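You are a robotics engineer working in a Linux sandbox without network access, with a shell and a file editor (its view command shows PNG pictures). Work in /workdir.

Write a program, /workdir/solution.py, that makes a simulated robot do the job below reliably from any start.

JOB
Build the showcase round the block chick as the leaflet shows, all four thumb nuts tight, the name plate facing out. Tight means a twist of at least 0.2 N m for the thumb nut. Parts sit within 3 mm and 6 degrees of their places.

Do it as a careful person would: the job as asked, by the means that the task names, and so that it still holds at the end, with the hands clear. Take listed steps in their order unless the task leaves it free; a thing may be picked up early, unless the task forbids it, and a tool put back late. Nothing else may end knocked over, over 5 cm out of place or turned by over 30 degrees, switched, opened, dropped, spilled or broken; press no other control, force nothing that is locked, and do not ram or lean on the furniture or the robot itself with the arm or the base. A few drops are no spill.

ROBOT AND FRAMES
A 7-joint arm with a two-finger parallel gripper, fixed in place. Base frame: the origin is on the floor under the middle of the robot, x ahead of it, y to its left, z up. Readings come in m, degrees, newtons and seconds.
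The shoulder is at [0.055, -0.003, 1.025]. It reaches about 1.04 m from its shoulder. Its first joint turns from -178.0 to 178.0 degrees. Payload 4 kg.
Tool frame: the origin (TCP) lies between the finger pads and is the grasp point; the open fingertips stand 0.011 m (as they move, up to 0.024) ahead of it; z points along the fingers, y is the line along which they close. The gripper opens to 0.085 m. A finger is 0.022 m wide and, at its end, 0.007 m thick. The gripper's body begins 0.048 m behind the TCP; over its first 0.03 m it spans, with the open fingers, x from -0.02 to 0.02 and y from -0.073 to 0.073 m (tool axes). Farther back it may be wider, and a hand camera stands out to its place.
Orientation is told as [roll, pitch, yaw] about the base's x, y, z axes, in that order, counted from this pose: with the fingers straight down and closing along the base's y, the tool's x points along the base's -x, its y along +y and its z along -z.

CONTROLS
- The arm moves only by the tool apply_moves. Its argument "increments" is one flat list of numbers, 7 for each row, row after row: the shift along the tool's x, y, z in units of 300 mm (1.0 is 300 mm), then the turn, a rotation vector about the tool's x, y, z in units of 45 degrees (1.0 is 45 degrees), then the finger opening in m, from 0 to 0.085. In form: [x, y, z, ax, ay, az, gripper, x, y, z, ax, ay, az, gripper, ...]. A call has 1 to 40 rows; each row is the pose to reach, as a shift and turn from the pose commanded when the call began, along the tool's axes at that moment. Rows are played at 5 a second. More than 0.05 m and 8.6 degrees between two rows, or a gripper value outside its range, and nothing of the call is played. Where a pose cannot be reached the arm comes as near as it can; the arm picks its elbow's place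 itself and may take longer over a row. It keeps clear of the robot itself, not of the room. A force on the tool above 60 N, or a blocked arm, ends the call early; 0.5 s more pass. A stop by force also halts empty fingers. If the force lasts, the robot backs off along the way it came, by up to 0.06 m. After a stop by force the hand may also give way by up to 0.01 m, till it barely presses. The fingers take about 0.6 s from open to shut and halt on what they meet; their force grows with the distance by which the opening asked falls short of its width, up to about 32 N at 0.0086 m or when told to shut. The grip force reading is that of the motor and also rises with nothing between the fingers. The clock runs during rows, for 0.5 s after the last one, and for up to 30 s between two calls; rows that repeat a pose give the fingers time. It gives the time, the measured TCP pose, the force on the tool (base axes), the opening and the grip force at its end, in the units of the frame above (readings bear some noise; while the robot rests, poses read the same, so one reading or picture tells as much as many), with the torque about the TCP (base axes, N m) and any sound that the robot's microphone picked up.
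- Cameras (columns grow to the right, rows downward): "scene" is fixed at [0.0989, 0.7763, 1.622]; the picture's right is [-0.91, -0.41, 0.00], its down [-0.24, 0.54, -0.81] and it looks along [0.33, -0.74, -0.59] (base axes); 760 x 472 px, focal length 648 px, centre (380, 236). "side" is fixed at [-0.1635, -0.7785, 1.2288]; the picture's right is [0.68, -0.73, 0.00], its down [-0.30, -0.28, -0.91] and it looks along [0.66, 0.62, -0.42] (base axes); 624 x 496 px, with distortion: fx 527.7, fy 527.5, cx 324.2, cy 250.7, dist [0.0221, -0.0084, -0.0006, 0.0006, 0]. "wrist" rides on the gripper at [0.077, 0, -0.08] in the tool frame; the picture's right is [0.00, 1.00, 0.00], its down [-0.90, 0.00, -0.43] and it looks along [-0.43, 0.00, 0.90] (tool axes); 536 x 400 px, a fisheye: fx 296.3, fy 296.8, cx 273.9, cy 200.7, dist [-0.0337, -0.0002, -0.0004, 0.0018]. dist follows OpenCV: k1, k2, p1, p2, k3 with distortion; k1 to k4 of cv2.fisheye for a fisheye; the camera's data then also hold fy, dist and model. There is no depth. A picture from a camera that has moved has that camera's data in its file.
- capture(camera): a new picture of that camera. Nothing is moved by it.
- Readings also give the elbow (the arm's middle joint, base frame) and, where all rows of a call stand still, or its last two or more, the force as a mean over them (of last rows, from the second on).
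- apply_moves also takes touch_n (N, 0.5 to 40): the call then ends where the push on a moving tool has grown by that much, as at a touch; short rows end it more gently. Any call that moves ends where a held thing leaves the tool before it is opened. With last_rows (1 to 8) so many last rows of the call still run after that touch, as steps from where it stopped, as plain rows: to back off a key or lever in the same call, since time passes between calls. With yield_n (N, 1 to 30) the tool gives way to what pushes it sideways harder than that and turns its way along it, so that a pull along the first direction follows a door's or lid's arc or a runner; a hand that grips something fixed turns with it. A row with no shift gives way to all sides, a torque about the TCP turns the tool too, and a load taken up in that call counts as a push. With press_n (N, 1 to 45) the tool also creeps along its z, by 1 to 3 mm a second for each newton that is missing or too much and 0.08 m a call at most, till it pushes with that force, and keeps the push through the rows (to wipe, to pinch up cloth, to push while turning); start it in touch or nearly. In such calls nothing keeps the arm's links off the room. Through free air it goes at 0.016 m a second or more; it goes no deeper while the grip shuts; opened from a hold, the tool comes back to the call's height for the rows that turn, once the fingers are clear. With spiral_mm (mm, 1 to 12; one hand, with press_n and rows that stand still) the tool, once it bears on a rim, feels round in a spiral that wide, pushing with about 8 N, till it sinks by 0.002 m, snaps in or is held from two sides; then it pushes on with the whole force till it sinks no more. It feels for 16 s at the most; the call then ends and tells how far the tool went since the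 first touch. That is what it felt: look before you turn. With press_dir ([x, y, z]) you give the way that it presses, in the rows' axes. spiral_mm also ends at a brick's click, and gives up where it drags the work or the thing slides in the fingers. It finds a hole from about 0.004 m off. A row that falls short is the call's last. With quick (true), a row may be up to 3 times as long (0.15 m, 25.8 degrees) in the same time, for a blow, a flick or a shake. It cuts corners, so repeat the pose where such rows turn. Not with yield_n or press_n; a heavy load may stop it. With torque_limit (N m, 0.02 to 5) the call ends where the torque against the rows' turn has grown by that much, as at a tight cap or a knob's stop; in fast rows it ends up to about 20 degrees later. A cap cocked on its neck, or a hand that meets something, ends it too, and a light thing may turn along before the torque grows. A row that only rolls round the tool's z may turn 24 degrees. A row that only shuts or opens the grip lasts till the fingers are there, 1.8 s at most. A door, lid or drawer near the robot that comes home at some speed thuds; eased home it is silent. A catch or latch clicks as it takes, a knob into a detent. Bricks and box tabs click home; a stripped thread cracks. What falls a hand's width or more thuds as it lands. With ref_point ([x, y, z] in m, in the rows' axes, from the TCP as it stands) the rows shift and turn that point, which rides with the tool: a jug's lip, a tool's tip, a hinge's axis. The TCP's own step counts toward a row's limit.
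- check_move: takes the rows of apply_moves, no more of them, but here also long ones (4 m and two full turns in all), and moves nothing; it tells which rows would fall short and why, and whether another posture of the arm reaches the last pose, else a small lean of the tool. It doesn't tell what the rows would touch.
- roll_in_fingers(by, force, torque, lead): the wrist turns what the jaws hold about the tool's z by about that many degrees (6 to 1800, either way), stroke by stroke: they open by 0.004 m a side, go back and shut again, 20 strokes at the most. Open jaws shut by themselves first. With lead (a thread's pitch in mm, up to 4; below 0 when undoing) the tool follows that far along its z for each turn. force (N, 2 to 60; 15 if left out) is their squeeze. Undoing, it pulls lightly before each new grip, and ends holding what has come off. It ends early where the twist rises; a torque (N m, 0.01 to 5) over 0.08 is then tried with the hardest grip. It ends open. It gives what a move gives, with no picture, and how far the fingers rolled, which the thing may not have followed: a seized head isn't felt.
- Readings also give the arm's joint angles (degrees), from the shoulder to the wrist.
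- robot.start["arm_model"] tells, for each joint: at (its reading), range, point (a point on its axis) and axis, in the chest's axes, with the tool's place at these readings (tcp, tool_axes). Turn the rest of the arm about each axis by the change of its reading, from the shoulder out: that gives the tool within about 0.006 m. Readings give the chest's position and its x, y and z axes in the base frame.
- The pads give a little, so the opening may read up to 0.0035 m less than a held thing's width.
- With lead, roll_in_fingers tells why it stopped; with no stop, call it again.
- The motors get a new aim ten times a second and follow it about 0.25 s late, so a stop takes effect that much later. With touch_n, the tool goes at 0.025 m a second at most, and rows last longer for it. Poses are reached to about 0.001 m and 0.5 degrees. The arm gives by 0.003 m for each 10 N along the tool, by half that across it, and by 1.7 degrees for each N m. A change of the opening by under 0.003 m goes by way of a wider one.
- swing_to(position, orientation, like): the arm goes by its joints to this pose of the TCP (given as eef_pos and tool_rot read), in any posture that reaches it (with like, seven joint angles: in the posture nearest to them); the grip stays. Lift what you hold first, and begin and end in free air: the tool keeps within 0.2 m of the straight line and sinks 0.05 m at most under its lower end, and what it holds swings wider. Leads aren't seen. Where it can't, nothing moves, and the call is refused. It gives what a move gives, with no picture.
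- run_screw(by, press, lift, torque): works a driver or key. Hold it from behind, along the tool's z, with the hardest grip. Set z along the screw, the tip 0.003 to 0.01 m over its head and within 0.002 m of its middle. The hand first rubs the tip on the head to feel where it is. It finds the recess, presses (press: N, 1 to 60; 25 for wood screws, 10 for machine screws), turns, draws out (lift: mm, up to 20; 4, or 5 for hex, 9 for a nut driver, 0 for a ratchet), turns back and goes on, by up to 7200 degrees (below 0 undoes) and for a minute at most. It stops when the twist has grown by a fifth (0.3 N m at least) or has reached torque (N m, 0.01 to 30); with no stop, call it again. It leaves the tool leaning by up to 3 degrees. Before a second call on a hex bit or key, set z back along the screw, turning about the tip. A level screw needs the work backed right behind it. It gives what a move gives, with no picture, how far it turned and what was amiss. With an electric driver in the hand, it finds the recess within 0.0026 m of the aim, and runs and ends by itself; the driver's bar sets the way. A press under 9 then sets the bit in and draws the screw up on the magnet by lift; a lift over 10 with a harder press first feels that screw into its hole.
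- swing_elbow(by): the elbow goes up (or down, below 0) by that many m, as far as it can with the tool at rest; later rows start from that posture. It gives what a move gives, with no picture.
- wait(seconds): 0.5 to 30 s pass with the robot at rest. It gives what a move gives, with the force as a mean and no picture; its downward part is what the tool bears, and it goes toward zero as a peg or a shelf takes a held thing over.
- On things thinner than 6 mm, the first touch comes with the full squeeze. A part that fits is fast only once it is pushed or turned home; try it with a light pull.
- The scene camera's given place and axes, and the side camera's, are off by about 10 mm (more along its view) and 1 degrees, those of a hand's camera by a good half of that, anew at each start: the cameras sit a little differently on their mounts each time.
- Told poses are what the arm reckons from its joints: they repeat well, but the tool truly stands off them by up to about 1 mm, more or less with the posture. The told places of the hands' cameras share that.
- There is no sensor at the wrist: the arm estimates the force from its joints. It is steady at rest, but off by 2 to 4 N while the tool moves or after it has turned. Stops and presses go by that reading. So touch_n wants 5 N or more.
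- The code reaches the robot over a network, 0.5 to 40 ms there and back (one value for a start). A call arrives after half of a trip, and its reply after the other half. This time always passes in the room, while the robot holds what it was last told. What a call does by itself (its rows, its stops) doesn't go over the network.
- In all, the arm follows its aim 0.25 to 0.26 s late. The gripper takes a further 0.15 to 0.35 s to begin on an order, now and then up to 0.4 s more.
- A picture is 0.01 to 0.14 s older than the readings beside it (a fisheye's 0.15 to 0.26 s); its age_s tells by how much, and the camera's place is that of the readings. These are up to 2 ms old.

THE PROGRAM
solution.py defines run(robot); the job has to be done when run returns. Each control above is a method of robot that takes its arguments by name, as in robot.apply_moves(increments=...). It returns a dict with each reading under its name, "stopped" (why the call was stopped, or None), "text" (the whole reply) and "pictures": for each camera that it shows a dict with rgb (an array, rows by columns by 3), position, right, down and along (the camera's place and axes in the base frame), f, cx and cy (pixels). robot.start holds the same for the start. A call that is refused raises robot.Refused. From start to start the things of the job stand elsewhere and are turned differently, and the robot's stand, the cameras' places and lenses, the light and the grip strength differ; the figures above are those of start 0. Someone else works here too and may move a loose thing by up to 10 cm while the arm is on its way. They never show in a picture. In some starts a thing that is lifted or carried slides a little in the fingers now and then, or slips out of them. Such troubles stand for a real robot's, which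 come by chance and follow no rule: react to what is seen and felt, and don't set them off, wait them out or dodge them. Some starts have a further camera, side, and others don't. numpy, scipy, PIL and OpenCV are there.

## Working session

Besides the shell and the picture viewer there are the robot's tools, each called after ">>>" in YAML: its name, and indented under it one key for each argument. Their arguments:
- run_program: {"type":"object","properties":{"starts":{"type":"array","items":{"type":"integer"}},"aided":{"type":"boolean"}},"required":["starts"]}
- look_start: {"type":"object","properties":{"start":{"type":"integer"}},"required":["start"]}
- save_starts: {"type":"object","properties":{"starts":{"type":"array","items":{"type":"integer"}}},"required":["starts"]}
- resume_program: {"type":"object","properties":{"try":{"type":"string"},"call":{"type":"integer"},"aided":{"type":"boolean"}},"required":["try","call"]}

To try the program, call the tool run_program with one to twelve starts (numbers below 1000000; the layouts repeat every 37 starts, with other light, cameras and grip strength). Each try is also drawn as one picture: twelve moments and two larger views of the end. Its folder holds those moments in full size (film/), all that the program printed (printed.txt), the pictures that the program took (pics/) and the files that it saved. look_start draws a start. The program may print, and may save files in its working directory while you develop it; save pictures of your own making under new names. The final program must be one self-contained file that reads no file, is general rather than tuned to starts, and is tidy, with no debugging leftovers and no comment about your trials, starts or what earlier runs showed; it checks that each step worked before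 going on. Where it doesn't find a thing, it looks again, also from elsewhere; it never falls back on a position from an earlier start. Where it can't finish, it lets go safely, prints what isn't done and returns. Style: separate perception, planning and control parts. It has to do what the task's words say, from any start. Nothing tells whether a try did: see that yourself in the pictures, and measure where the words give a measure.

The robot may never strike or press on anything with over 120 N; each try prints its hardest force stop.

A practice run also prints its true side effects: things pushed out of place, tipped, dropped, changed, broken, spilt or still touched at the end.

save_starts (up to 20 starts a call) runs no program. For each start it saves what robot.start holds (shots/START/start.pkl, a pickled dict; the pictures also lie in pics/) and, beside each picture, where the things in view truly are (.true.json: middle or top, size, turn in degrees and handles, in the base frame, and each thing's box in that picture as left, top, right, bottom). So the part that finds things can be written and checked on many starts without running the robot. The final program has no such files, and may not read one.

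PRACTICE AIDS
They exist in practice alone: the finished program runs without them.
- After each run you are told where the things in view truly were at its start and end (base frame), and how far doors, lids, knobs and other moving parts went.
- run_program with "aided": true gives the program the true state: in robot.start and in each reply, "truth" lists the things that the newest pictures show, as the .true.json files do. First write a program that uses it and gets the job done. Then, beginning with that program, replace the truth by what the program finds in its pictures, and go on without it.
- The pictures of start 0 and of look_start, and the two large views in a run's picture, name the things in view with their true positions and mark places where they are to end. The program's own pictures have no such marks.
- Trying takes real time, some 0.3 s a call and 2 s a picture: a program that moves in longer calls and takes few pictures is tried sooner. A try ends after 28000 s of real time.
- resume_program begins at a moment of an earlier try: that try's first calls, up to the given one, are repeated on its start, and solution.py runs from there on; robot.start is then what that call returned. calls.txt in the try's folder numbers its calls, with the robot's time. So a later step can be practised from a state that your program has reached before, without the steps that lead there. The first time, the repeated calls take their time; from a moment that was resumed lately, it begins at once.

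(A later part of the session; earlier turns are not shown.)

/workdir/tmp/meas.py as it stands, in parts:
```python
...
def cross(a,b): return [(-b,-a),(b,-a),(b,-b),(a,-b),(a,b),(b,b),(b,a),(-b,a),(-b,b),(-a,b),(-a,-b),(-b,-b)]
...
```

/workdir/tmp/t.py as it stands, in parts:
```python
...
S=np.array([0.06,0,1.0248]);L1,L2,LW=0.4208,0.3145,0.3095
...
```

View /workdir/tmp/m.png

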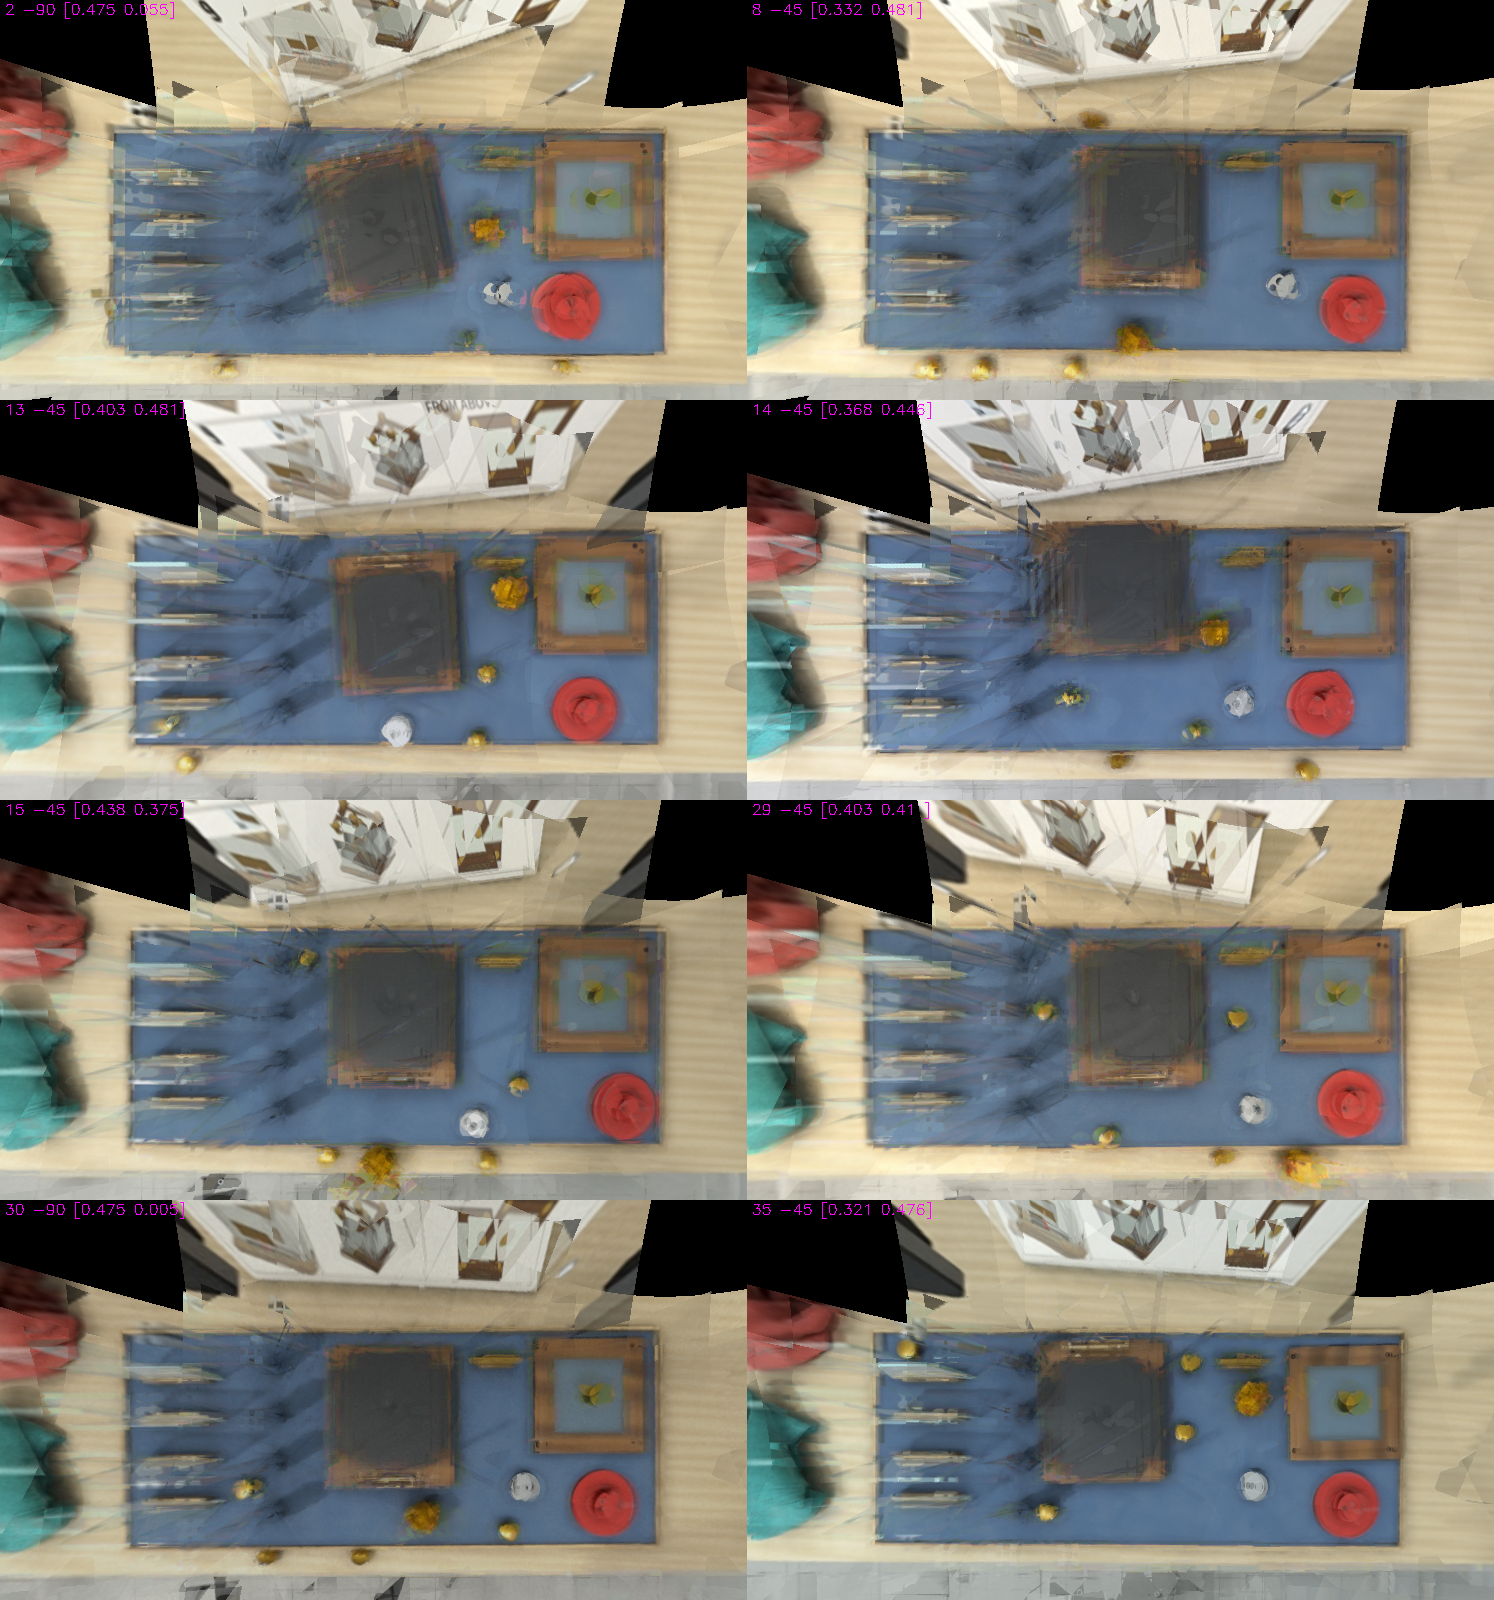

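```bash
mkdir -p /workdir/src && cd /workdir && cat > src/10_geometry.py <<'E'
"""Builds the showcase round the block chick.

Sections: geometry, models of the parts and the hand, perception, planning, control, and the job.
Poses are 4 x 4 matrices in the base frame, in metres; angles are in degrees.
"""
import cv2
import numpy as np
from scipy.spatial.transform import Rotation

MM = 0.001
UP = np.array([0.0, 0.0, 1.0])


# ======================================================================== geometry

def pose(position=(0, 0, 0), axes=np.eye(3)):
    result = np.eye(4)
    result[:3, :3], result[:3, 3] = axes, position
    return result


def about(axis, angle):
    """The turn about the x, y or z axis, as a pose."""
    return pose(axes=Rotation.from_euler(axis, angle, degrees=True).as_matrix())


def inverse(frame):
    return pose(-frame[:3, :3].T @ frame[:3, 3], frame[:3, :3].T)


def carry(frame, points):
    return np.asarray(points, float) @ frame[:3, :3].T + frame[:3, 3]


def shifted(frame, by):
    return pose(frame[:3, 3] + by, frame[:3, :3])


def raised(frame, by):
    return shifted(frame, by * UP)


def yaw_of(frame):
    """The turn about the vertical, taken from the y axis, which a lean about that axis leaves alone."""
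    return np.degrees(np.arctan2(-frame[0, 1], frame[1, 1]))


def tilt_of(frame):
    return np.degrees(np.arccos(np.clip(frame[2, 2], -1, 1)))


def upright(position, yaw=0.0):
    return pose(position) @ about("z", yaw)


def distance(first, second):
    return np.linalg.norm(first[:3, 3] - second[:3, 3])


def turn_between(first, second):
    """The rotation vector that takes the first pose to the second, in the axes of the first."""
    return Rotation.from_matrix(first[:3, :3].T @ second[:3, :3]).as_rotvec(degrees=True)


def blend(first, second, share):
    turn = Rotation.from_rotvec(share * turn_between(first, second), degrees=True).as_matrix()
    return pose(first[:3, 3] + share * (second[:3, 3] - first[:3, 3]), first[:3, :3] @ turn)


def wrap(angle):
    return (angle + 180) % 360 - 180


def ramp(value, zero, one):
    return np.clip((value - zero) / (one - zero), 0, 1)
E
cat > src/20_models.py <<'E'


# ======================================================================== models
# Figures are in mm. A part's frame has its origin in the middle of its underside; its front is -y.
# A solid is a row (x0, x1, y0, y1, z0, z1, round). An edge sample is a row of its point, the normals
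# of its two faces, the colour mix that falls across it, and whether it also shows from above as a crease.

BRIGHT = np.array([0.33, 0.33, 0.33])
WARM = np.array([0.7, 0.0, -0.7])
RED = np.array([0.8, -0.4, -0.4])
GOLD = np.array([0.2, 0.5, -0.9])
MINT = np.array([-0.2, 0.8, -0.2])
ANY = np.zeros(3)

ROD_PLACES = [(68, 68), (-68, 68), (-68, -68), (68, -68)]
ROD_TOP = 134
SLOT_Y = -96


def box(x0, x1, y0, y1, z0, z1):
    return [x0, x1, y0, y1, z0, z1, 0]


def slab(half_x, half_y, z0, z1, y=0):
    return box(-half_x, half_x, y - half_y, y + half_y, z0, z1)


def disc(radius, z0, z1, x=0, y=0):
    return [x - radius, x + radius, y - radius, y + radius, z0, z1, 1]


def samples(points, first, second, mix, crease=False):
    columns = np.broadcast_arrays(np.asarray(points, float) * MM, first, second, mix)
    return np.hstack([*columns, np.full((len(points), 1), float(crease))])


def circle(radius, x=0, y=0, count=32):
    """An outline, as points and outward normals."""
    angles = np.arange(count) * 2 * np.pi / count
    normals = np.stack([np.cos(angles), np.sin(angles)], 1)
    return normals * radius + (x, y), normals


def polygon(corners, step):
    points, normals = [], []
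    for start, end in zip(np.array(corners, float), np.roll(corners, -1, 0)):
        length = np.linalg.norm(end - start)
        count = max(1, int(length / step))
        points += [start + (end - start) * (k + 1) / (count + 1) for k in range(count)]
        normals += [np.array([end[1] - start[1], start[0] - end[0]]) / length] * count
    return np.array(points), np.array(normals)


def rectangle(solid, step):
    x0, x1, y0, y1 = solid[:4]
    return polygon([(x0, y0), (x1, y0), (x1, y1), (x0, y1)], step)


def fourfold(corners, step):
    turns = ([[1, 0], [0, 1]], [[0, 1], [-1, 0]], [[-1, 0], [0, -1]], [[0, -1], [1, 0]])
    return polygon(np.vstack([np.array(corners) @ turn for turn in turns]), step)


def edge(outline, height, mix, face=1, crease=False, hole=False):
    """The samples of an outline at a height, as the edge of a face that looks up (1) or down (-1)."""
    points, normals = (np.pad(values, ((0, 0), (0, 1))) for values in outline)
    return samples(points + height * UP, face * UP, -normals if hole else normals, mix, crease)


def prism(outline, bottom, top, mix, hole=False):
    return np.vstack([edge(outline, top, mix, hole=hole), edge(outline, bottom, mix, face=-1, hole=hole)])


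def uprights(solid, step, mix):
    heights = np.arange(solid[4] + step / 2, solid[5], step)
    return np.vstack([samples([(x, y, z) for z in heights], [sx, 0, 0], [0, sy, 0], mix)
                      for x, sx in zip(solid[0:2], (-1, 1)) for y, sy in zip(solid[2:4], (-1, 1))])


def block(solid, step, mix):
    return np.vstack([prism(rectangle(solid, step), solid[4], solid[5], mix), uprights(solid, step, mix)])


def skin(solid, step=7):
    """Points on the top and the sides of a solid."""
    x0, x1, y0, y1, z0, z1, is_round = solid
    axes = [np.linspace(a, b, 2 + int((b - a) / step)) for a, b in ((x0, x1), (y0, y1), (z0, z1))]
    points = np.stack(np.meshgrid(*axes), -1).reshape(-1, 3)
    points = points[np.isin(points[:, 0], (x0, x1)) | np.isin(points[:, 1], (y0, y1)) | (points[:, 2] == z1)]
    if is_round:
        middle = np.array([x0 + x1, y0 + y1]) / 2
        offset = points[:, :2] - middle
        points[:, :2] = middle + offset * (np.abs(offset).max(1) / (np.hypot(*offset.T) + 1e-9))[:, None]
    return points * MM


def within(half_x, half_y, y=0):
    return lambda u, v: (abs(u) < half_x) & (abs(v - y) < half_y)


def border(inner_x, inner_y, width):
    return lambda u, v: within(inner_x + width, inner_y + width)(u, v) & ~within(inner_x, inner_y)(u, v)


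def annulus(inner, outer):
    return lambda u, v: (np.hypot(u, v) >= inner) & (np.hypot(u, v) < outer)


class Shape:
    """What a thing is like: its solids, its edges, and the pattern of colours by which it is found.

    pattern: rows (colour, height, weight, region). repeat: the turn after which it looks the same (0 if round).
    """

    def __init__(self, name, solids, edges=(), pattern=(), repeat=360, one_colour=False, clear=False):
        self.name, self.pattern, self.repeat = name, pattern, repeat
        self.one_colour, self.clear = one_colour, clear
        self.solids = np.array(solids, float) * ([MM] * 6 + [1])
        self.edges = np.vstack(edges) if len(edges) else None
        self.skin = np.vstack([skin(solid) for solid in solids])
        self.height = self.solids[:, 5].max()
        self.radius = np.hypot(self.skin[:, 0], self.skin[:, 1]).max()


TRAY_HALF = (395, 160)
MAT_OVER_TABLE = 9
TRAY = Shape(
    "tray",
    [slab(401, 3, -9, 6, y) for y in (-163, 163)] + [box(x - 3, x + 3, -166, 166, -9, 6) for x in (-398, 398)],
    [prism(rectangle(slab(*TRAY_HALF, 0, 0), 14), 0, 6, WARM, hole=True)],
    [("blue", 0, 1, border(365, 130, 28)), ("blue", 0, -1, border(399, 164, 28))], repeat=180)

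BASE = Shape(
    "base",
    [box(-88, 88, -108, 88, 0, 18), slab(79, 56.6, 18, 21), slab(56.6, 79, 18, 21), slab(40.5, 7.7, 18, 26, SLOT_Y),
     disc(4, 21, 41)] + [disc(2.5, 18, ROD_TOP, x, y) for x, y in ROD_PLACES],
    [prism(rectangle(box(-88, 88, -108, 88, 0, 0), 8), 0, 18, WARM),
     prism(fourfold([(56.6, -79), (56.6, -56.6), (79, -56.6)], 7), 18, 21, -WARM),
     edge(rectangle(slab(40.5, 7.7, 0, 0, SLOT_Y), 7), 26, BRIGHT, crease=True),
     edge(rectangle(slab(37, 3.2, 0, 0, SLOT_Y), 7), 26, BRIGHT, crease=True, hole=True)]
    + [edge(circle(2.5, x, y, 12), ROD_TOP, BRIGHT) for x, y in ROD_PLACES],
    [("dark", 20, 0.6, lambda u, v: within(76, 76)(u, v) & (np.hypot(u, v) > 50) & (np.minimum(abs(u), abs(v)) < 55)),
     ("brown", 20, 0.4, lambda u, v: within(86, 12, -94)(u, v) & (abs(u) > 44)),
     ("dark", 20, -0.5, border(82, 82, 16))])

BEARING = Shape(
    "bearing", [disc(21, 0, 10)],
    [edge(circle(21, count=48), 10, BRIGHT, crease=True), edge(circle(4.7, count=16), 10, BRIGHT, crease=True, hole=True)],
    [("white", 10, 1, annulus(7, 19)), ("white", 10, -1, annulus(24, 30))], repeat=0)

TURNTABLE = Shape(
    "turntable", [disc(48, 0, 6), disc(22.6, 6, 18), disc(3, 18, 27)],
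    [prism(circle(48, count=72), 0, 6, RED), edge(circle(3, count=12), 27, -RED)],
    [("red", 5, 1, annulus(24, 46)), ("red", 5, -1, annulus(52, 62))], repeat=0)

CHICK_YELLOW = [slab(12, 12, 28, 52), slab(12, 20, 4, 28), slab(20, 12, 4, 28), slab(4, 4, 16, 28, 24)]
CHICK_BEAK = slab(4, 4, 34, 41, -16)
CHICK = Shape(
    "chick", CHICK_YELLOW + [CHICK_BEAK, box(-12, 12, -20, 4, 0, 4)],
    [block(solid, 3, GOLD) for solid in CHICK_YELLOW] + [block(CHICK_BEAK, 2, RED)],
    [("gold", 20, 0.5, within(16, 16)), ("gold", 50, 0.5, within(11, 11)), ("gold", 20, -0.3, annulus(36, 44)),
     ("red", 38, 0.3, within(4, 4, -16))], one_colour=True)

POST = Shape(
    "post", [slab(11, 11, 0, 100)],
    [edge(fourfold([(3.5, -10.5), (10.5, -10.5), (10.5, -3.5), (5.6, -3.5), (5.6, 3.5)], 2.3), 100, BRIGHT, crease=True),
     edge(rectangle(slab(3.2, 3.2, 0, 0), 3), 100, BRIGHT, crease=True, hole=True)],
    [("white", 100, 1, lambda u, v: within(11, 11)(u, v) & (np.minimum(abs(u), abs(v)) > 3)),
     ("white", 100, -1, border(14, 14, 6))], repeat=90)

PANE = Shape(
    "pane", [slab(61.5, 2, 0, 95)],
    [edge(rectangle(slab(61.5, 2, 0, 0), 5), 95, MINT, crease=True)],
    [("mint", 95, 1, within(60, 2.1)), ("mint", 95, -1, border(63, 5, 5))], repeat=180, clear=True)

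LID = Shape(
    "lid", [slab(82, 82, 0, 8.5), disc(13.5, 8.5, 24), disc(16, 24, 32)],
    [prism(rectangle(slab(82, 82, 0, 0), 8), 0, 8.5, WARM), edge(rectangle(slab(54, 54, 0, 0), 8), 8.5, WARM, crease=True, hole=True),
     edge(circle(16), 32, GOLD)],
    [("brown", 8, 1, border(57, 57, 23)), ("brown", 8, -0.5, border(38, 38, 13)), ("brown", 8, -0.5, border(85, 85, 10))],
    repeat=90)

NUT = Shape(
    "nut", [disc(13.2, 0, 11), disc(8, 11, 14)],
    [prism(circle(13.2, count=40), 0, 11, GOLD)],
    [("gold", 4, 1, annulus(0, 11)), ("gold", 4, -1, annulus(19, 24))], repeat=0)

PLATE = Shape(
    "name plate", [slab(36, 2, 0, 28)],
    [edge(rectangle(slab(36, 2, 0, 0), 3), 28, GOLD), uprights(slab(36, 2, 8, 28), 3, GOLD)],
    [("gold", 25, 1, within(35, 2.1)), ("gold", 25, -1, lambda u, v: within(42, 17)(u, v) & (abs(v) > 11))], repeat=180)

WIDEST = 0.085
FINGER_HALF_WIDTH = 0.011
CAMERA_PLACE = np.array([0.077, 0.0, -0.08])
CAMERA_AXIS = np.array([-0.43, 0.0, 0.903])


def tip_lead(opening):
    """How far the fingertips stand ahead of the TCP."""
    return np.interp(opening, [0, 0.027, 0.042, 0.06, 0.085], [0.024, 0.0234, 0.0218, 0.0185, 0.011])


def hand_boxes(opening):
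    """The half of the hand on the side of +y, in the tool frame; the first four boxes are the finger."""
    pad, tip = opening / 2 / MM, tip_lead(opening) / MM
    return np.array([
        (-11, 11, pad, pad + 8, tip - 18, tip), (-11, 11, pad, pad + 13, tip - 38, tip - 18),
        (-14, 14, pad + 2, pad + 33, tip - 58, tip - 38), (-20, 20, pad + 2, max(pad + 33, 64), -90, min(tip - 56, -40)),
        (-20, 20, 0, 45, -90, -48), (-38, 38, 0, 45, -330, -74), (-47, 47, 0, 47, -330, -135),
        (35, 102, 0, 22, -330, -62), (-72, 0, 0, 25, -330, -95), (0, 90, 0, 45, -330, -155)]) * MM
E
cat > src/30_perception.py <<'E'


# ======================================================================== perception

MAT_COLOUR = np.array([75.0, 105.0, 150.0])
NOMINAL_MAT_HEIGHT = 0.75

# Expected errors of a pose: its shift along (m) and its turn about (degrees) the three axes.
FLAT = (0.01, 0.01, 1e-5, 1e-3, 1e-3, 10)
LOOSE = (0.01, 0.01, 0.005, 15, 15, 15)
NEARLY_FLAT = (0.01, 0.01, 0.001, 0.7, 0.7, 10)


class Part:
    def __init__(self, shape, place):
        self.shape, self.pose = shape, place
        self.placed = False
        self.quality = 0.0

    @property
    def position(self):
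        return self.pose[:3, 3]


class Camera:
    """What all pictures of the wrist camera share: the error of its mount and its colour balance."""

    def __init__(self):
        self.mount = np.eye(4)
        self.gains = np.ones(3, np.float32)

    def balance(self, views):
        pixels = np.vstack([view.image[view.colour("blue") > 0.9] for view in views])
        if len(pixels) > 1000:
            self.gains = (MAT_COLOUR / np.median(pixels, 0)).astype(np.float32)
        for view in views:
            view.develop()


class View:
    """A picture of the wrist camera, a fisheye."""

    def __init__(self, picture, camera, opening):
        self.camera, self.rgb = camera, picture["rgb"]
        left, _, right = np.linalg.svd(np.array([picture["right"], picture["down"], picture["along"]], float).T)
        self.told = pose(picture["position"], left @ right)
        self.focal = np.array([picture["f"], picture.get("fy", picture["f"])])
        self.centre = np.array([picture["cx"], picture["cy"]])
        self.distortion = np.array(picture["dist"])
        self.opening = opening
        self.develop()

    @property
    def frame(self):
        return self.told @ self.camera.mount

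    def develop(self):
        self.image = np.ascontiguousarray(self.rgb, np.float32) * self.camera.gains
        self.colours = {}
        self.free = self.clear_of_fingers()

    def clear_of_fingers(self):
        free = np.zeros(self.rgb.shape[:2], np.uint8)
        cv2.circle(free, tuple(int(c) for c in self.centre), 295, 1, -1)
        axes = np.array([[0, 1, 0], np.cross(CAMERA_AXIS, [0, 1, 0]), CAMERA_AXIS]).T
        tool = self.told @ inverse(pose(CAMERA_PLACE, axes))
        for x0, x1, y0, y1, z0, z1 in hand_boxes(self.opening)[:4]:
            for side in (-1, 1):
                corners = [(x, side * y, z) for x in (x0, x1) for y in (y0, y1) for z in (z0, z1)]
                cv2.fillConvexPoly(free, cv2.convexHull(self.project(carry(tool, corners)).astype(np.int32)), 0)
        return cv2.erode(free, np.ones((7, 7)), borderValue=0).astype(np.float32)

    def project(self, points):
        local = carry(inverse(self.frame), points)
        radius = np.hypot(local[..., 0], local[..., 1]) + 1e-12
        angle = np.arctan2(radius, local[..., 2])
        bent = angle * np.polyval([*self.distortion[::-1], 1], np.minimum(angle, 1.3) ** 2)
        return self.centre + self.focal * local[..., :2] * (bent / radius)[..., None]

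    def colour(self, name):
        """How well each pixel has the named colour, from 0 to 1."""
        if name not in self.colours:
            red, green, blue = cv2.split(cv2.GaussianBlur(self.image, (0, 0), 0.6))
            total = red + green + blue + 20
            redness, yellowness = (red - green) / total, (green - blue) / total
            grey = ramp(abs(redness + yellowness), 0.09, 0.06)
            self.colours[name] = {
                "blue": lambda: ramp(yellowness, -0.04, -0.07) * ramp(redness, 0, -0.03),
                "dark": lambda: ramp(abs(redness + yellowness), 0.12, 0.08) * ramp(total, 460, 380),
                "white": lambda: grey * ramp(total, 340, 420),
                "brown": lambda: ramp(abs(redness - 0.16), 0.11, 0.08) * ramp(abs(yellowness - 0.12), 0.10, 0.07),
                "gold": lambda: ramp(yellowness, 0.12, 0.18) * ramp(yellowness - redness, 0.02, 0.07),
                "red": lambda: ramp(redness - yellowness, 0.12, 0.22),
                "mint": lambda: ramp(redness, -0.015, -0.035) * ramp(yellowness, -0.04, -0.02) * ramp(total, 380, 460),
            }[name]().astype(np.float32)
        return self.colours[name]


def sample(image, pixels, how=cv2.INTER_LINEAR):
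    pixels = np.float32(pixels)
    if pixels.ndim == 2:
        return sample(image, pixels[None], how)[0]
    return cv2.remap(image, pixels[..., 0], pixels[..., 1], how)


def pierced(solids, eye, points, beyond=False):
    """Which of the lines from the eye to the points (or on beyond them) pass through one of the solids."""
    way = (points - eye + 1e-9)[:, None]
    lower, upper = (solids[:, 0:6:2] - eye) / way, (solids[:, 1:6:2] - eye) / way
    enter, leave = np.minimum(lower, upper).max(2), np.maximum(lower, upper).min(2)
    offset = eye[:2] - (solids[:, 0:4:2] + solids[:, 1:4:2]) / 2
    square = np.sum(way[..., :2] ** 2, 2)
    nearest = -np.sum(way[..., :2] * offset, 2) / square
    spare = nearest ** 2 - (np.sum(offset ** 2, 1) - ((solids[:, 1] - solids[:, 0]) / 2) ** 2) / square
    half = np.where(solids[:, 6] > 0, np.sign(spare) * np.sqrt(abs(spare)), np.inf)
    enter, leave = np.maximum(enter, nearest - half), np.minimum(leave, nearest + half)
    return np.any((enter < leave) & (beyond | (enter < 1)), 1)


def unhidden(view, points, parts):
    eye = view.frame[:3, 3]
    shown = sample(view.free, view.project(points)) > 0.99
    for part in parts:
        if shown.any() and not part.shape.clear:
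            back = inverse(part.pose)
            shown[shown] = ~pierced(part.shape.solids, carry(back, eye), carry(back, points[shown]))
    return shown


def visible_edges(view, part, others):
    edges, eye = part.shape.edges, carry(inverse(part.pose), view.frame[:3, 3])
    sight = eye - edges[:, :3]
    first, second = (np.sum(sight * edges[:, k:k + 3], 1) > 0 for k in (3, 6))
    edges = edges[(first != second) | (first & (edges[:, 12] > 0))]
    if len(edges) and part.shape.one_colour:
        edges = edges[~pierced(part.shape.solids, eye, edges[:, :3] + 1.5 * MM * (edges[:, 3:6] + edges[:, 6:9]), True)]
    if len(edges):
        sight = eye - edges[:, :3]
        lifted = edges[:, :3] + 1.5 * MM * sight / np.linalg.norm(sight, axis=1)[:, None] + 0.2 * MM * edges[:, 6:9]
        edges = edges[unhidden(view, carry(part.pose, lifted), {part, *others})]
    return edges


def measure_edges(view, part, others, reach):
    """Seeks the part's edges within reach pixels of where they are expected.

    Gives for each visible sample its point, the pixels that it moves across the edge for each metre
    along the base's axes, and how many pixels off the edge lies (nan where there is none).
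    """
    edges = visible_edges(view, part, others)
    if not len(edges):
        return np.zeros((0, 3)), np.zeros((0, 3)), np.zeros(0)
    points, axes = carry(part.pose, edges[:, :3]), part.pose[:3, :3]
    pixels = view.project(points)
    slopes = np.stack([view.project(points + 1e-5 * step) - pixels for step in np.eye(3)], 2) / 1e-5
    along = np.einsum("nij,nj->ni", slopes, np.cross(edges[:, 3:6], edges[:, 6:9]) @ axes.T)
    along /= np.linalg.norm(along, axis=1)[:, None] + 1e-9
    across = along[:, ::-1] * (-1, 1)
    across *= np.sign(np.einsum("ni,nij,nj->n", across, slopes, edges[:, 6:9] @ axes.T))[:, None]
    steps = np.arange(-reach - 1, reach + 1.01, 0.5)
    line = pixels[:, None] + steps[:, None] * across[:, None]
    profile = sum(sample(view.image, line + k * along[:, None], cv2.INTER_CUBIC) for k in (-1, 0, 1)) / 3
    change, mix, steps = profile[:, :-2] - profile[:, 2:], edges[:, 9:12], steps[1:-1]
    fall = np.where(mix.any(1)[:, None], np.einsum("nsc,nc->ns", change, mix), 0.6 * np.linalg.norm(change, axis=2))
    peaks = (fall[:, 1:-1] >= fall[:, :-2]) & (fall[:, 1:-1] >= fall[:, 2:])
    best = 1 + np.argmax(peaks * fall[:, 1:-1] * np.exp(-0.5 * (steps[1:-1] / reach) ** 2), 1)
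    before, peak, after = (fall[np.arange(len(edges)), best + k] for k in (-1, 0, 1))
    offsets = steps[best] + 0.25 * (before - after) / np.minimum(before - 2 * peak + after, -1e-6)
    found = (peak > 4) & (peak >= before) & (peak >= after)
    return points, np.einsum("ni,nij->nj", across, slopes), np.where(found, offsets, np.nan)


def twist(values):
    return pose(values[:3], Rotation.from_rotvec(values[3:6]).as_matrix())


def robust_solution(jacobian, offsets, weights, spread, so_far, scale):
    step = np.zeros(len(spread))
    for _ in range(5):
        weighted = jacobian.T * weights / (1 + ((offsets - jacobian @ step) / scale) ** 2)
        step = np.linalg.solve(weighted @ jacobian + np.diag(spread ** -2.0), weighted @ offsets - so_far / spread ** 2)
    return step


def fit(parts, views, others=(), errors=FLAT, reaches=(6, 4, 2.5, 2), axes=np.eye(3), calibrate=False):
    """Moves the parts till their edges agree with the pictures, and notes each one's share of edges found.

    errors hold along the given axes. With calibrate, the camera's mount and the parts' common height are fitted too.
    """
    to_radians = np.array([1, 1, 1, *np.radians([1, 1, 1])])
    shared = np.array([0.005] * 3 + [0.01] * 3 + [0.02]) * (1 if calibrate else 1e-6)
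    posture = np.array([5e-4] * 3 + [1e-3] * 3) * (1 if len(views) > 1 else 1e-4)
    spread = np.concatenate([np.tile(errors * to_radians, len(parts)), np.tile(posture, len(views)), shared])
    so_far, first_view = np.zeros(len(spread)), 6 * len(parts)
    for reach in reaches:
        rows, owners = [], []
        for p, part in enumerate(parts):
            for v, view in enumerate(views):
                points, slopes, offsets = measure_edges(view, part, [*parts, *others], reach)
                eye, eye_axes = view.frame[:3, 3], view.frame[:3, :3]
                row = np.zeros((len(points), len(spread) + 2))
                row[:, 6 * p:6 * p + 6] = np.hstack([slopes @ axes, np.cross(points - part.position, slopes) @ axes])
                row[:, -9:-3] = -np.hstack([slopes @ eye_axes, np.cross(points - eye, slopes) @ eye_axes])
                row[:, first_view + 6 * v:first_view + 6 * v + 6] = row[:, -9:-3]
                row[:, -3], row[:, -2], row[:, -1] = slopes[:, 2], offsets, 4 * min(1, 25 / max(1, len(points)))
                rows.append(row)
                owners += [p] * len(points)
        rows, owners = np.vstack(rows), np.array(owners)
        found = rows[np.isfinite(rows[:, -2])]
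        step = robust_solution(found[:, :-2], found[:, -2], found[:, -1], spread, so_far, reach / 4)
        step_of_parts = step[:first_view].reshape(-1, 6)
        so_far[:first_view] += step[:first_view]
        so_far[-7:] += step[-7:]
        agree = np.nan_to_num(abs(rows[:, -2] - rows[:, :-2] @ step), nan=9) < 1
        for p, (part, values) in enumerate(zip(parts, step_of_parts)):
            turn = twist(np.concatenate([axes @ values[:3], axes @ values[3:]]))
            part.pose = pose(part.position + turn[:3, 3] + step[-1] * UP, turn[:3, :3] @ part.pose[:3, :3])
            part.quality = agree[owners == p].sum() / max(15, np.sum(owners == p))
        if calibrate:
            views[0].camera.mount = views[0].camera.mount @ twist(step[-7:-1])


class Map:
    """The table from above: the mean of what the pictures show at a given height over each cell."""

    def __init__(self, views, frame, half, cell=0.002):
        self.views, self.frame, self.cell = views, frame, cell
        x, y = np.meshgrid(*(np.arange(-h, h, cell) for h in half))
        self.cells = carry(frame, np.stack([x, y, 0 * x], -1))
        self.layers = {}

    def layer(self, colour, height):
        if (colour, height) not in self.layers:
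            points, total, weight = self.cells + height * MM * UP, 0, 1e-6
            for view in self.views:
                pixels = view.project(points)
                share = sample(view.free, pixels) / np.sum((points - view.frame[:3, 3]) ** 2, 2)
                total, weight = total + share * sample(view.colour(colour), pixels), weight + share
            self.layers[colour, height] = np.float32(total / weight)
        return self.layers[colour, height]

    def matches(self, shape, count, yaws=None):
        """The poses at which the shape's pattern fits best, with their scores, the best first."""
        half = int((shape.radius + 0.02) / self.cell)
        x, y = np.meshgrid(*[np.arange(-half, half + 1) * self.cell / MM] * 2)
        if yaws is None:
            yaws = np.arange(0, max(1, shape.repeat), np.clip(np.degrees(1.5 * self.cell / shape.radius), 2.5, 15))
        best, best_yaw = np.full(self.cells.shape[:2], -1.0), np.zeros(self.cells.shape[:2])
        for yaw in yaws:
            cos, sin, score = np.cos(np.radians(yaw)), np.sin(np.radians(yaw)), 0
            for colour, height, weight, region in shape.pattern:
                kernel = np.float32(region(cos * x + sin * y, cos * y - sin * x))
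                score = score + cv2.filter2D(self.layer(colour, height), -1, kernel * weight / kernel.sum(),
                                             borderType=cv2.BORDER_CONSTANT)
            best_yaw[score > best] = yaw
            best = np.maximum(best, score)
        found = []
        for _ in range(count):
            cell = np.unravel_index(best.argmax(), best.shape)
            found.append((best[cell], upright(self.cells[cell], yaw_of(self.frame) + best_yaw[cell])))
            best[np.linalg.norm(self.cells - self.cells[cell], axis=2) < 0.022] = -1
        return found


def rough_tray(picture):
    """The tray's pose to within some centimetres, from the blue of its mat in a fixed camera's picture."""
    x, y = np.meshgrid(*[np.arange(-1.1, 1.1, 0.005)] * 2)
    cells = np.stack([x, y, 0 * x + NOMINAL_MAT_HEIGHT], -1)
    local = (cells - picture["position"]) @ np.array([picture["right"], picture["down"], picture["along"]]).T
    pixels = local[..., :2] / np.maximum(local[..., 2:], 1e-3) * picture["f"] + (picture["cx"], picture["cy"])
    red, green, blue = cv2.split(sample(cv2.GaussianBlur(np.float32(picture["rgb"]), (0, 0), 1), pixels))
    total = red + green + blue + 30
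    mat = cells[((blue - red) / total > 0.09) & ((blue - green) / total > 0.03)]
    options = []
    for yaw in np.arange(0, 180, 1.5):
        turned = carry(about("z", -yaw), mat)
        counts = np.histogram2d(turned[:, 0], turned[:, 1], bins=320, range=[(-1.6, 1.6)] * 2)[0]
        size = (TRAY_HALF[1] // 5 - 1, TRAY_HALF[0] // 5)
        cover = cv2.GaussianBlur(cv2.boxFilter(np.float32(counts), -1, size, normalize=False), (0, 0), 1.5)
        middle = np.array(np.unravel_index(cover.argmax(), cover.shape)) * 0.01 - 1.595
        options.append((cover.max(), about("z", yaw) @ pose((*middle, NOMINAL_MAT_HEIGHT))))
    tray = max(options, key=lambda option: option[0])[1]
    return tray if tray[:2, 1] @ tray[:2, 3] > 0 else tray @ about("z", 180)
E
cat > tmp/lib.py <<'E'
import glob,json,pickle,time,sys
exec(''.join(open(f).read() for f in sorted(glob.glob('/workdir/src/*.py'))))
np.set_printoptions(precision=2,suppress=True,linewidth=170)
def truth(s): return json.load(open(glob.glob(f'/workdir/shots/{s%37}/pics/*scene*.true.json')[0]))['things']
def start(s): return pickle.load(open(f'/workdir/shots/{s%37}/start.pkl','rb'))
def load(pat,cam):
    V=[]
    for f in sorted(glob.glob(pat)):
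        r=pickle.load(open(f,'rb')); p=r['pictures']['wrist']; a=r.get('arm') or p.get('arm') or {'opening':0.085}
        v=View(p,cam,a['opening']); v.arm=a; v.truth=r.get('truth'); v.name=f.split('/')[-1][:-4]; V.append(v)
    return V
def draw(v,parts,others=(),sc=2,half=None):
    im=cv2.resize(np.clip(v.image*(0.6+0.4*v.free[...,None]),0,255).astype(np.uint8)[:,:,::-1],None,fx=sc,fy=sc,interpolation=cv2.INTER_CUBIC); A=[]
    for part in parts:
        P,_,o=measure_edges(v,part,[*parts,*others],2)
        if not len(P): continue
        uv=(v.project(P)+0.5)*sc-0.5; A.append(uv)
        for p,e in zip(uv,o): cv2.circle(im,(int(p[0]*16),int(p[1]*16)),14,(0,255,0) if abs(e)<1 else (255,0,255),-1,cv2.LINE_AA,4)
    if half:
        c=np.vstack(A).mean(0) if A else np.array([half,half]); im=cv2.getRectSubPix(im,(2*half,2*half),(float(c[0]),float(c[1])))
    return im
def mosaic(ims,cols,f='/workdir/tmp/m.png'):
    ims=list(ims)
    while len(ims)%cols: ims.append(ims[0]*0)
    cv2.imwrite(f,np.vstack([np.hstack(ims[i:i+cols]) for i in range(0,len(ims),cols)]))
def mountstr(c): return str(np.r_[c.mount[:3,3]*1000,Rotation.from_matrix(c.mount[:3,:3]).as_rotvec(degrees=True)])
E
cat > tmp/t1.py <<'E'
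exec(open('tmp/lib.py').read())
for s in (2,8,13,14,15,29,30,35):
    t0=time.time(); cam=Camera(); V=load(f'runs/008_start{s}/v*.pkl',cam); cam.balance(V); T=truth(s)
    r=rough_tray(start(s)['pictures']['scene']); M=Map(V,r,(0.6,0.36),0.004)
    sc,tp=M.matches(TRAY,1,np.arange(-12,12.1,1.5))[0]; tray=Part(TRAY,tp); parts=[tray]; S=[sc]
    for sh in (BASE,LID,TURNTABLE):
        sc,p=M.matches(sh,1)[0]; parts.append(Part(sh,p)); S.append(sc)
    t1=time.time(); fit(parts[1:],V,reaches=(12,9,6,4,3,2,2),calibrate=True); 
    z=parts[1].position[2]; tray.pose[2,3]=z; fit([tray],V,parts[1:])
    print(s,cam.gains,np.array(S),np.array([p.quality for p in parts]),mountstr(cam),'z %.1f'%(z*1000),round(t1-t0,1),round(time.time()-t1,1))
    for p,n in zip(parts[1:],('base','lid','turntable')):
        t=[t for t in T if n in t['name']][0]; c=carry(p.pose,[0,-0.01*(n=='base'),0]); print('    ',n,(c[:2]-t['centre'][:2])*1000,round(wrap(yaw_of(p.pose)-t['yaw']),1),end='')
    print()
    if s==2: mosaic([draw(V[i],parts,sc=1.5) for i in (1,2,3,5)],2)
E
python3 tmp/t1.py
```

```text
2 [0.85 0.95 1.11] [0.66 0.49 0.38 0.76] [0.59 0.87 0.86 0.92] [ 5.94 -7.75 11.41 -0.22  0.25 -0.02] z 750.9 2.2 0.4
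     base [-1.01  1.07] 0.4     lid [-0.48  0.07] 0.2     turntable [-0.99 -0.11] 175.5
8 [0.86 0.97 1.13] [0.72 0.43 0.33 0.92] [0.54 0.34 0.93 0.96] [ 2.99 -4.45  8.86 -0.07  0.22 -0.31] z 746.3 2.2 0.4
     base [8.17 6.34] -89.9     lid [0.56 0.55] -0.0     turntable [-0.22  0.16] -0.0
13 [0.88 0.99 1.12] [0.57 0.51 0.36 0.91] [0.59 0.91 0.92 0.99] [-4.36  2.35 -1.73 -0.17 -0.09  0.06] z 749.4 2.2 0.4
     base [ 0.32 -0.68] -0.1     lid [ 0.78 -1.54] 0.0     turntable [ 1.04 -1.73] -36.0
14 [0.85 0.95 1.04] [0.66 0.43 0.36 0.92] [0.75 0.69 0.95 0.98] [-1.2  -7.69  6.08 -0.76  0.25  0.35] z 751.4 2.2 0.4
     base [12.68  1.8 ] -90.1     lid [-0.54  0.24] 0.2     turntable [-1.68  0.35] -173.0
15 [0.91 1.   1.15] [0.64 0.5  0.49 0.9 ] [0.63 0.56 0.95 0.99] [-2.33  2.11  3.59 -0.26 -0.18 -0.22] z 750.2 2.1 0.4
     base [ 0.76 14.52] -90.0     lid [ 1.95 -0.63] -0.0     turntable [ 1.92 -0.87] 177.0
29 [0.88 0.99 1.15] [0.65 0.48 0.44 0.88] [0.63 0.57 0.95 0.99] [ 1.71  1.88 10.39  0.12  0.52  0.61] z 749.5 2.1 0.4
     base [ 0.91 15.39] -90.0     lid [1.3 0.3] 0.1     turntable [ 1.8  -0.92] -0.0
30 [1.01 1.13 1.28] [0.66 0.49 0.45 0.89] [0.59 0.88 0.95 0.99] [-0.19  1.43  4.54 -0.3   0.1   0.44] z 749.0 2.1 0.4
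     base [0.16 0.65] 0.0     lid [ 0.49 -0.64] 0.0     turntable [ 0.03 -1.05] 0.0
35 [0.93 0.99 1.12] [0.6  0.47 0.43 0.8 ] [0.62 0.88 0.84 0.94] [ 5.14  0.19 -1.06 -0.68 -0.   -0.25] z 749.8 2.1 0.4
     base [-0.1   1.38] -0.4     lid [ 1.15 -0.23] -89.7     turntable [ 0.82 -1.09] 1.5
```

```bash
cd /workdir; cat > tmp/t2.py <<'E'
exec(open('tmp/lib.py').read())
COL=dict(blue=(160,60,0),dark=(60,60,60),white=(255,255,255),brown=(20,70,140),gold=(0,220,255),red=(0,0,255),mint=(120,255,0))
def cls(v): return np.clip(sum(v.colour(n)[...,None]*np.array(c) for n,c in COL.items())*v.free[...,None],0,255).astype(np.uint8)
out=[]
for s,k in ((2,0),(8,1),(14,2),(30,3),(35,5),(29,8)):
    cam=Camera(); V=load(f'runs/008_start{s}/v*.pkl',cam); cam.balance(V); out+=[np.clip(V[k].image,0,255).astype(np.uint8)[:320,:,::-1],cls(V[k])[:320]]
mosaic([out[i] for i in (0,2,4,1,3,5,6,8,10,7,9,11)],3)
E
python3 tmp/t2.py
```

```text
(no output)
```

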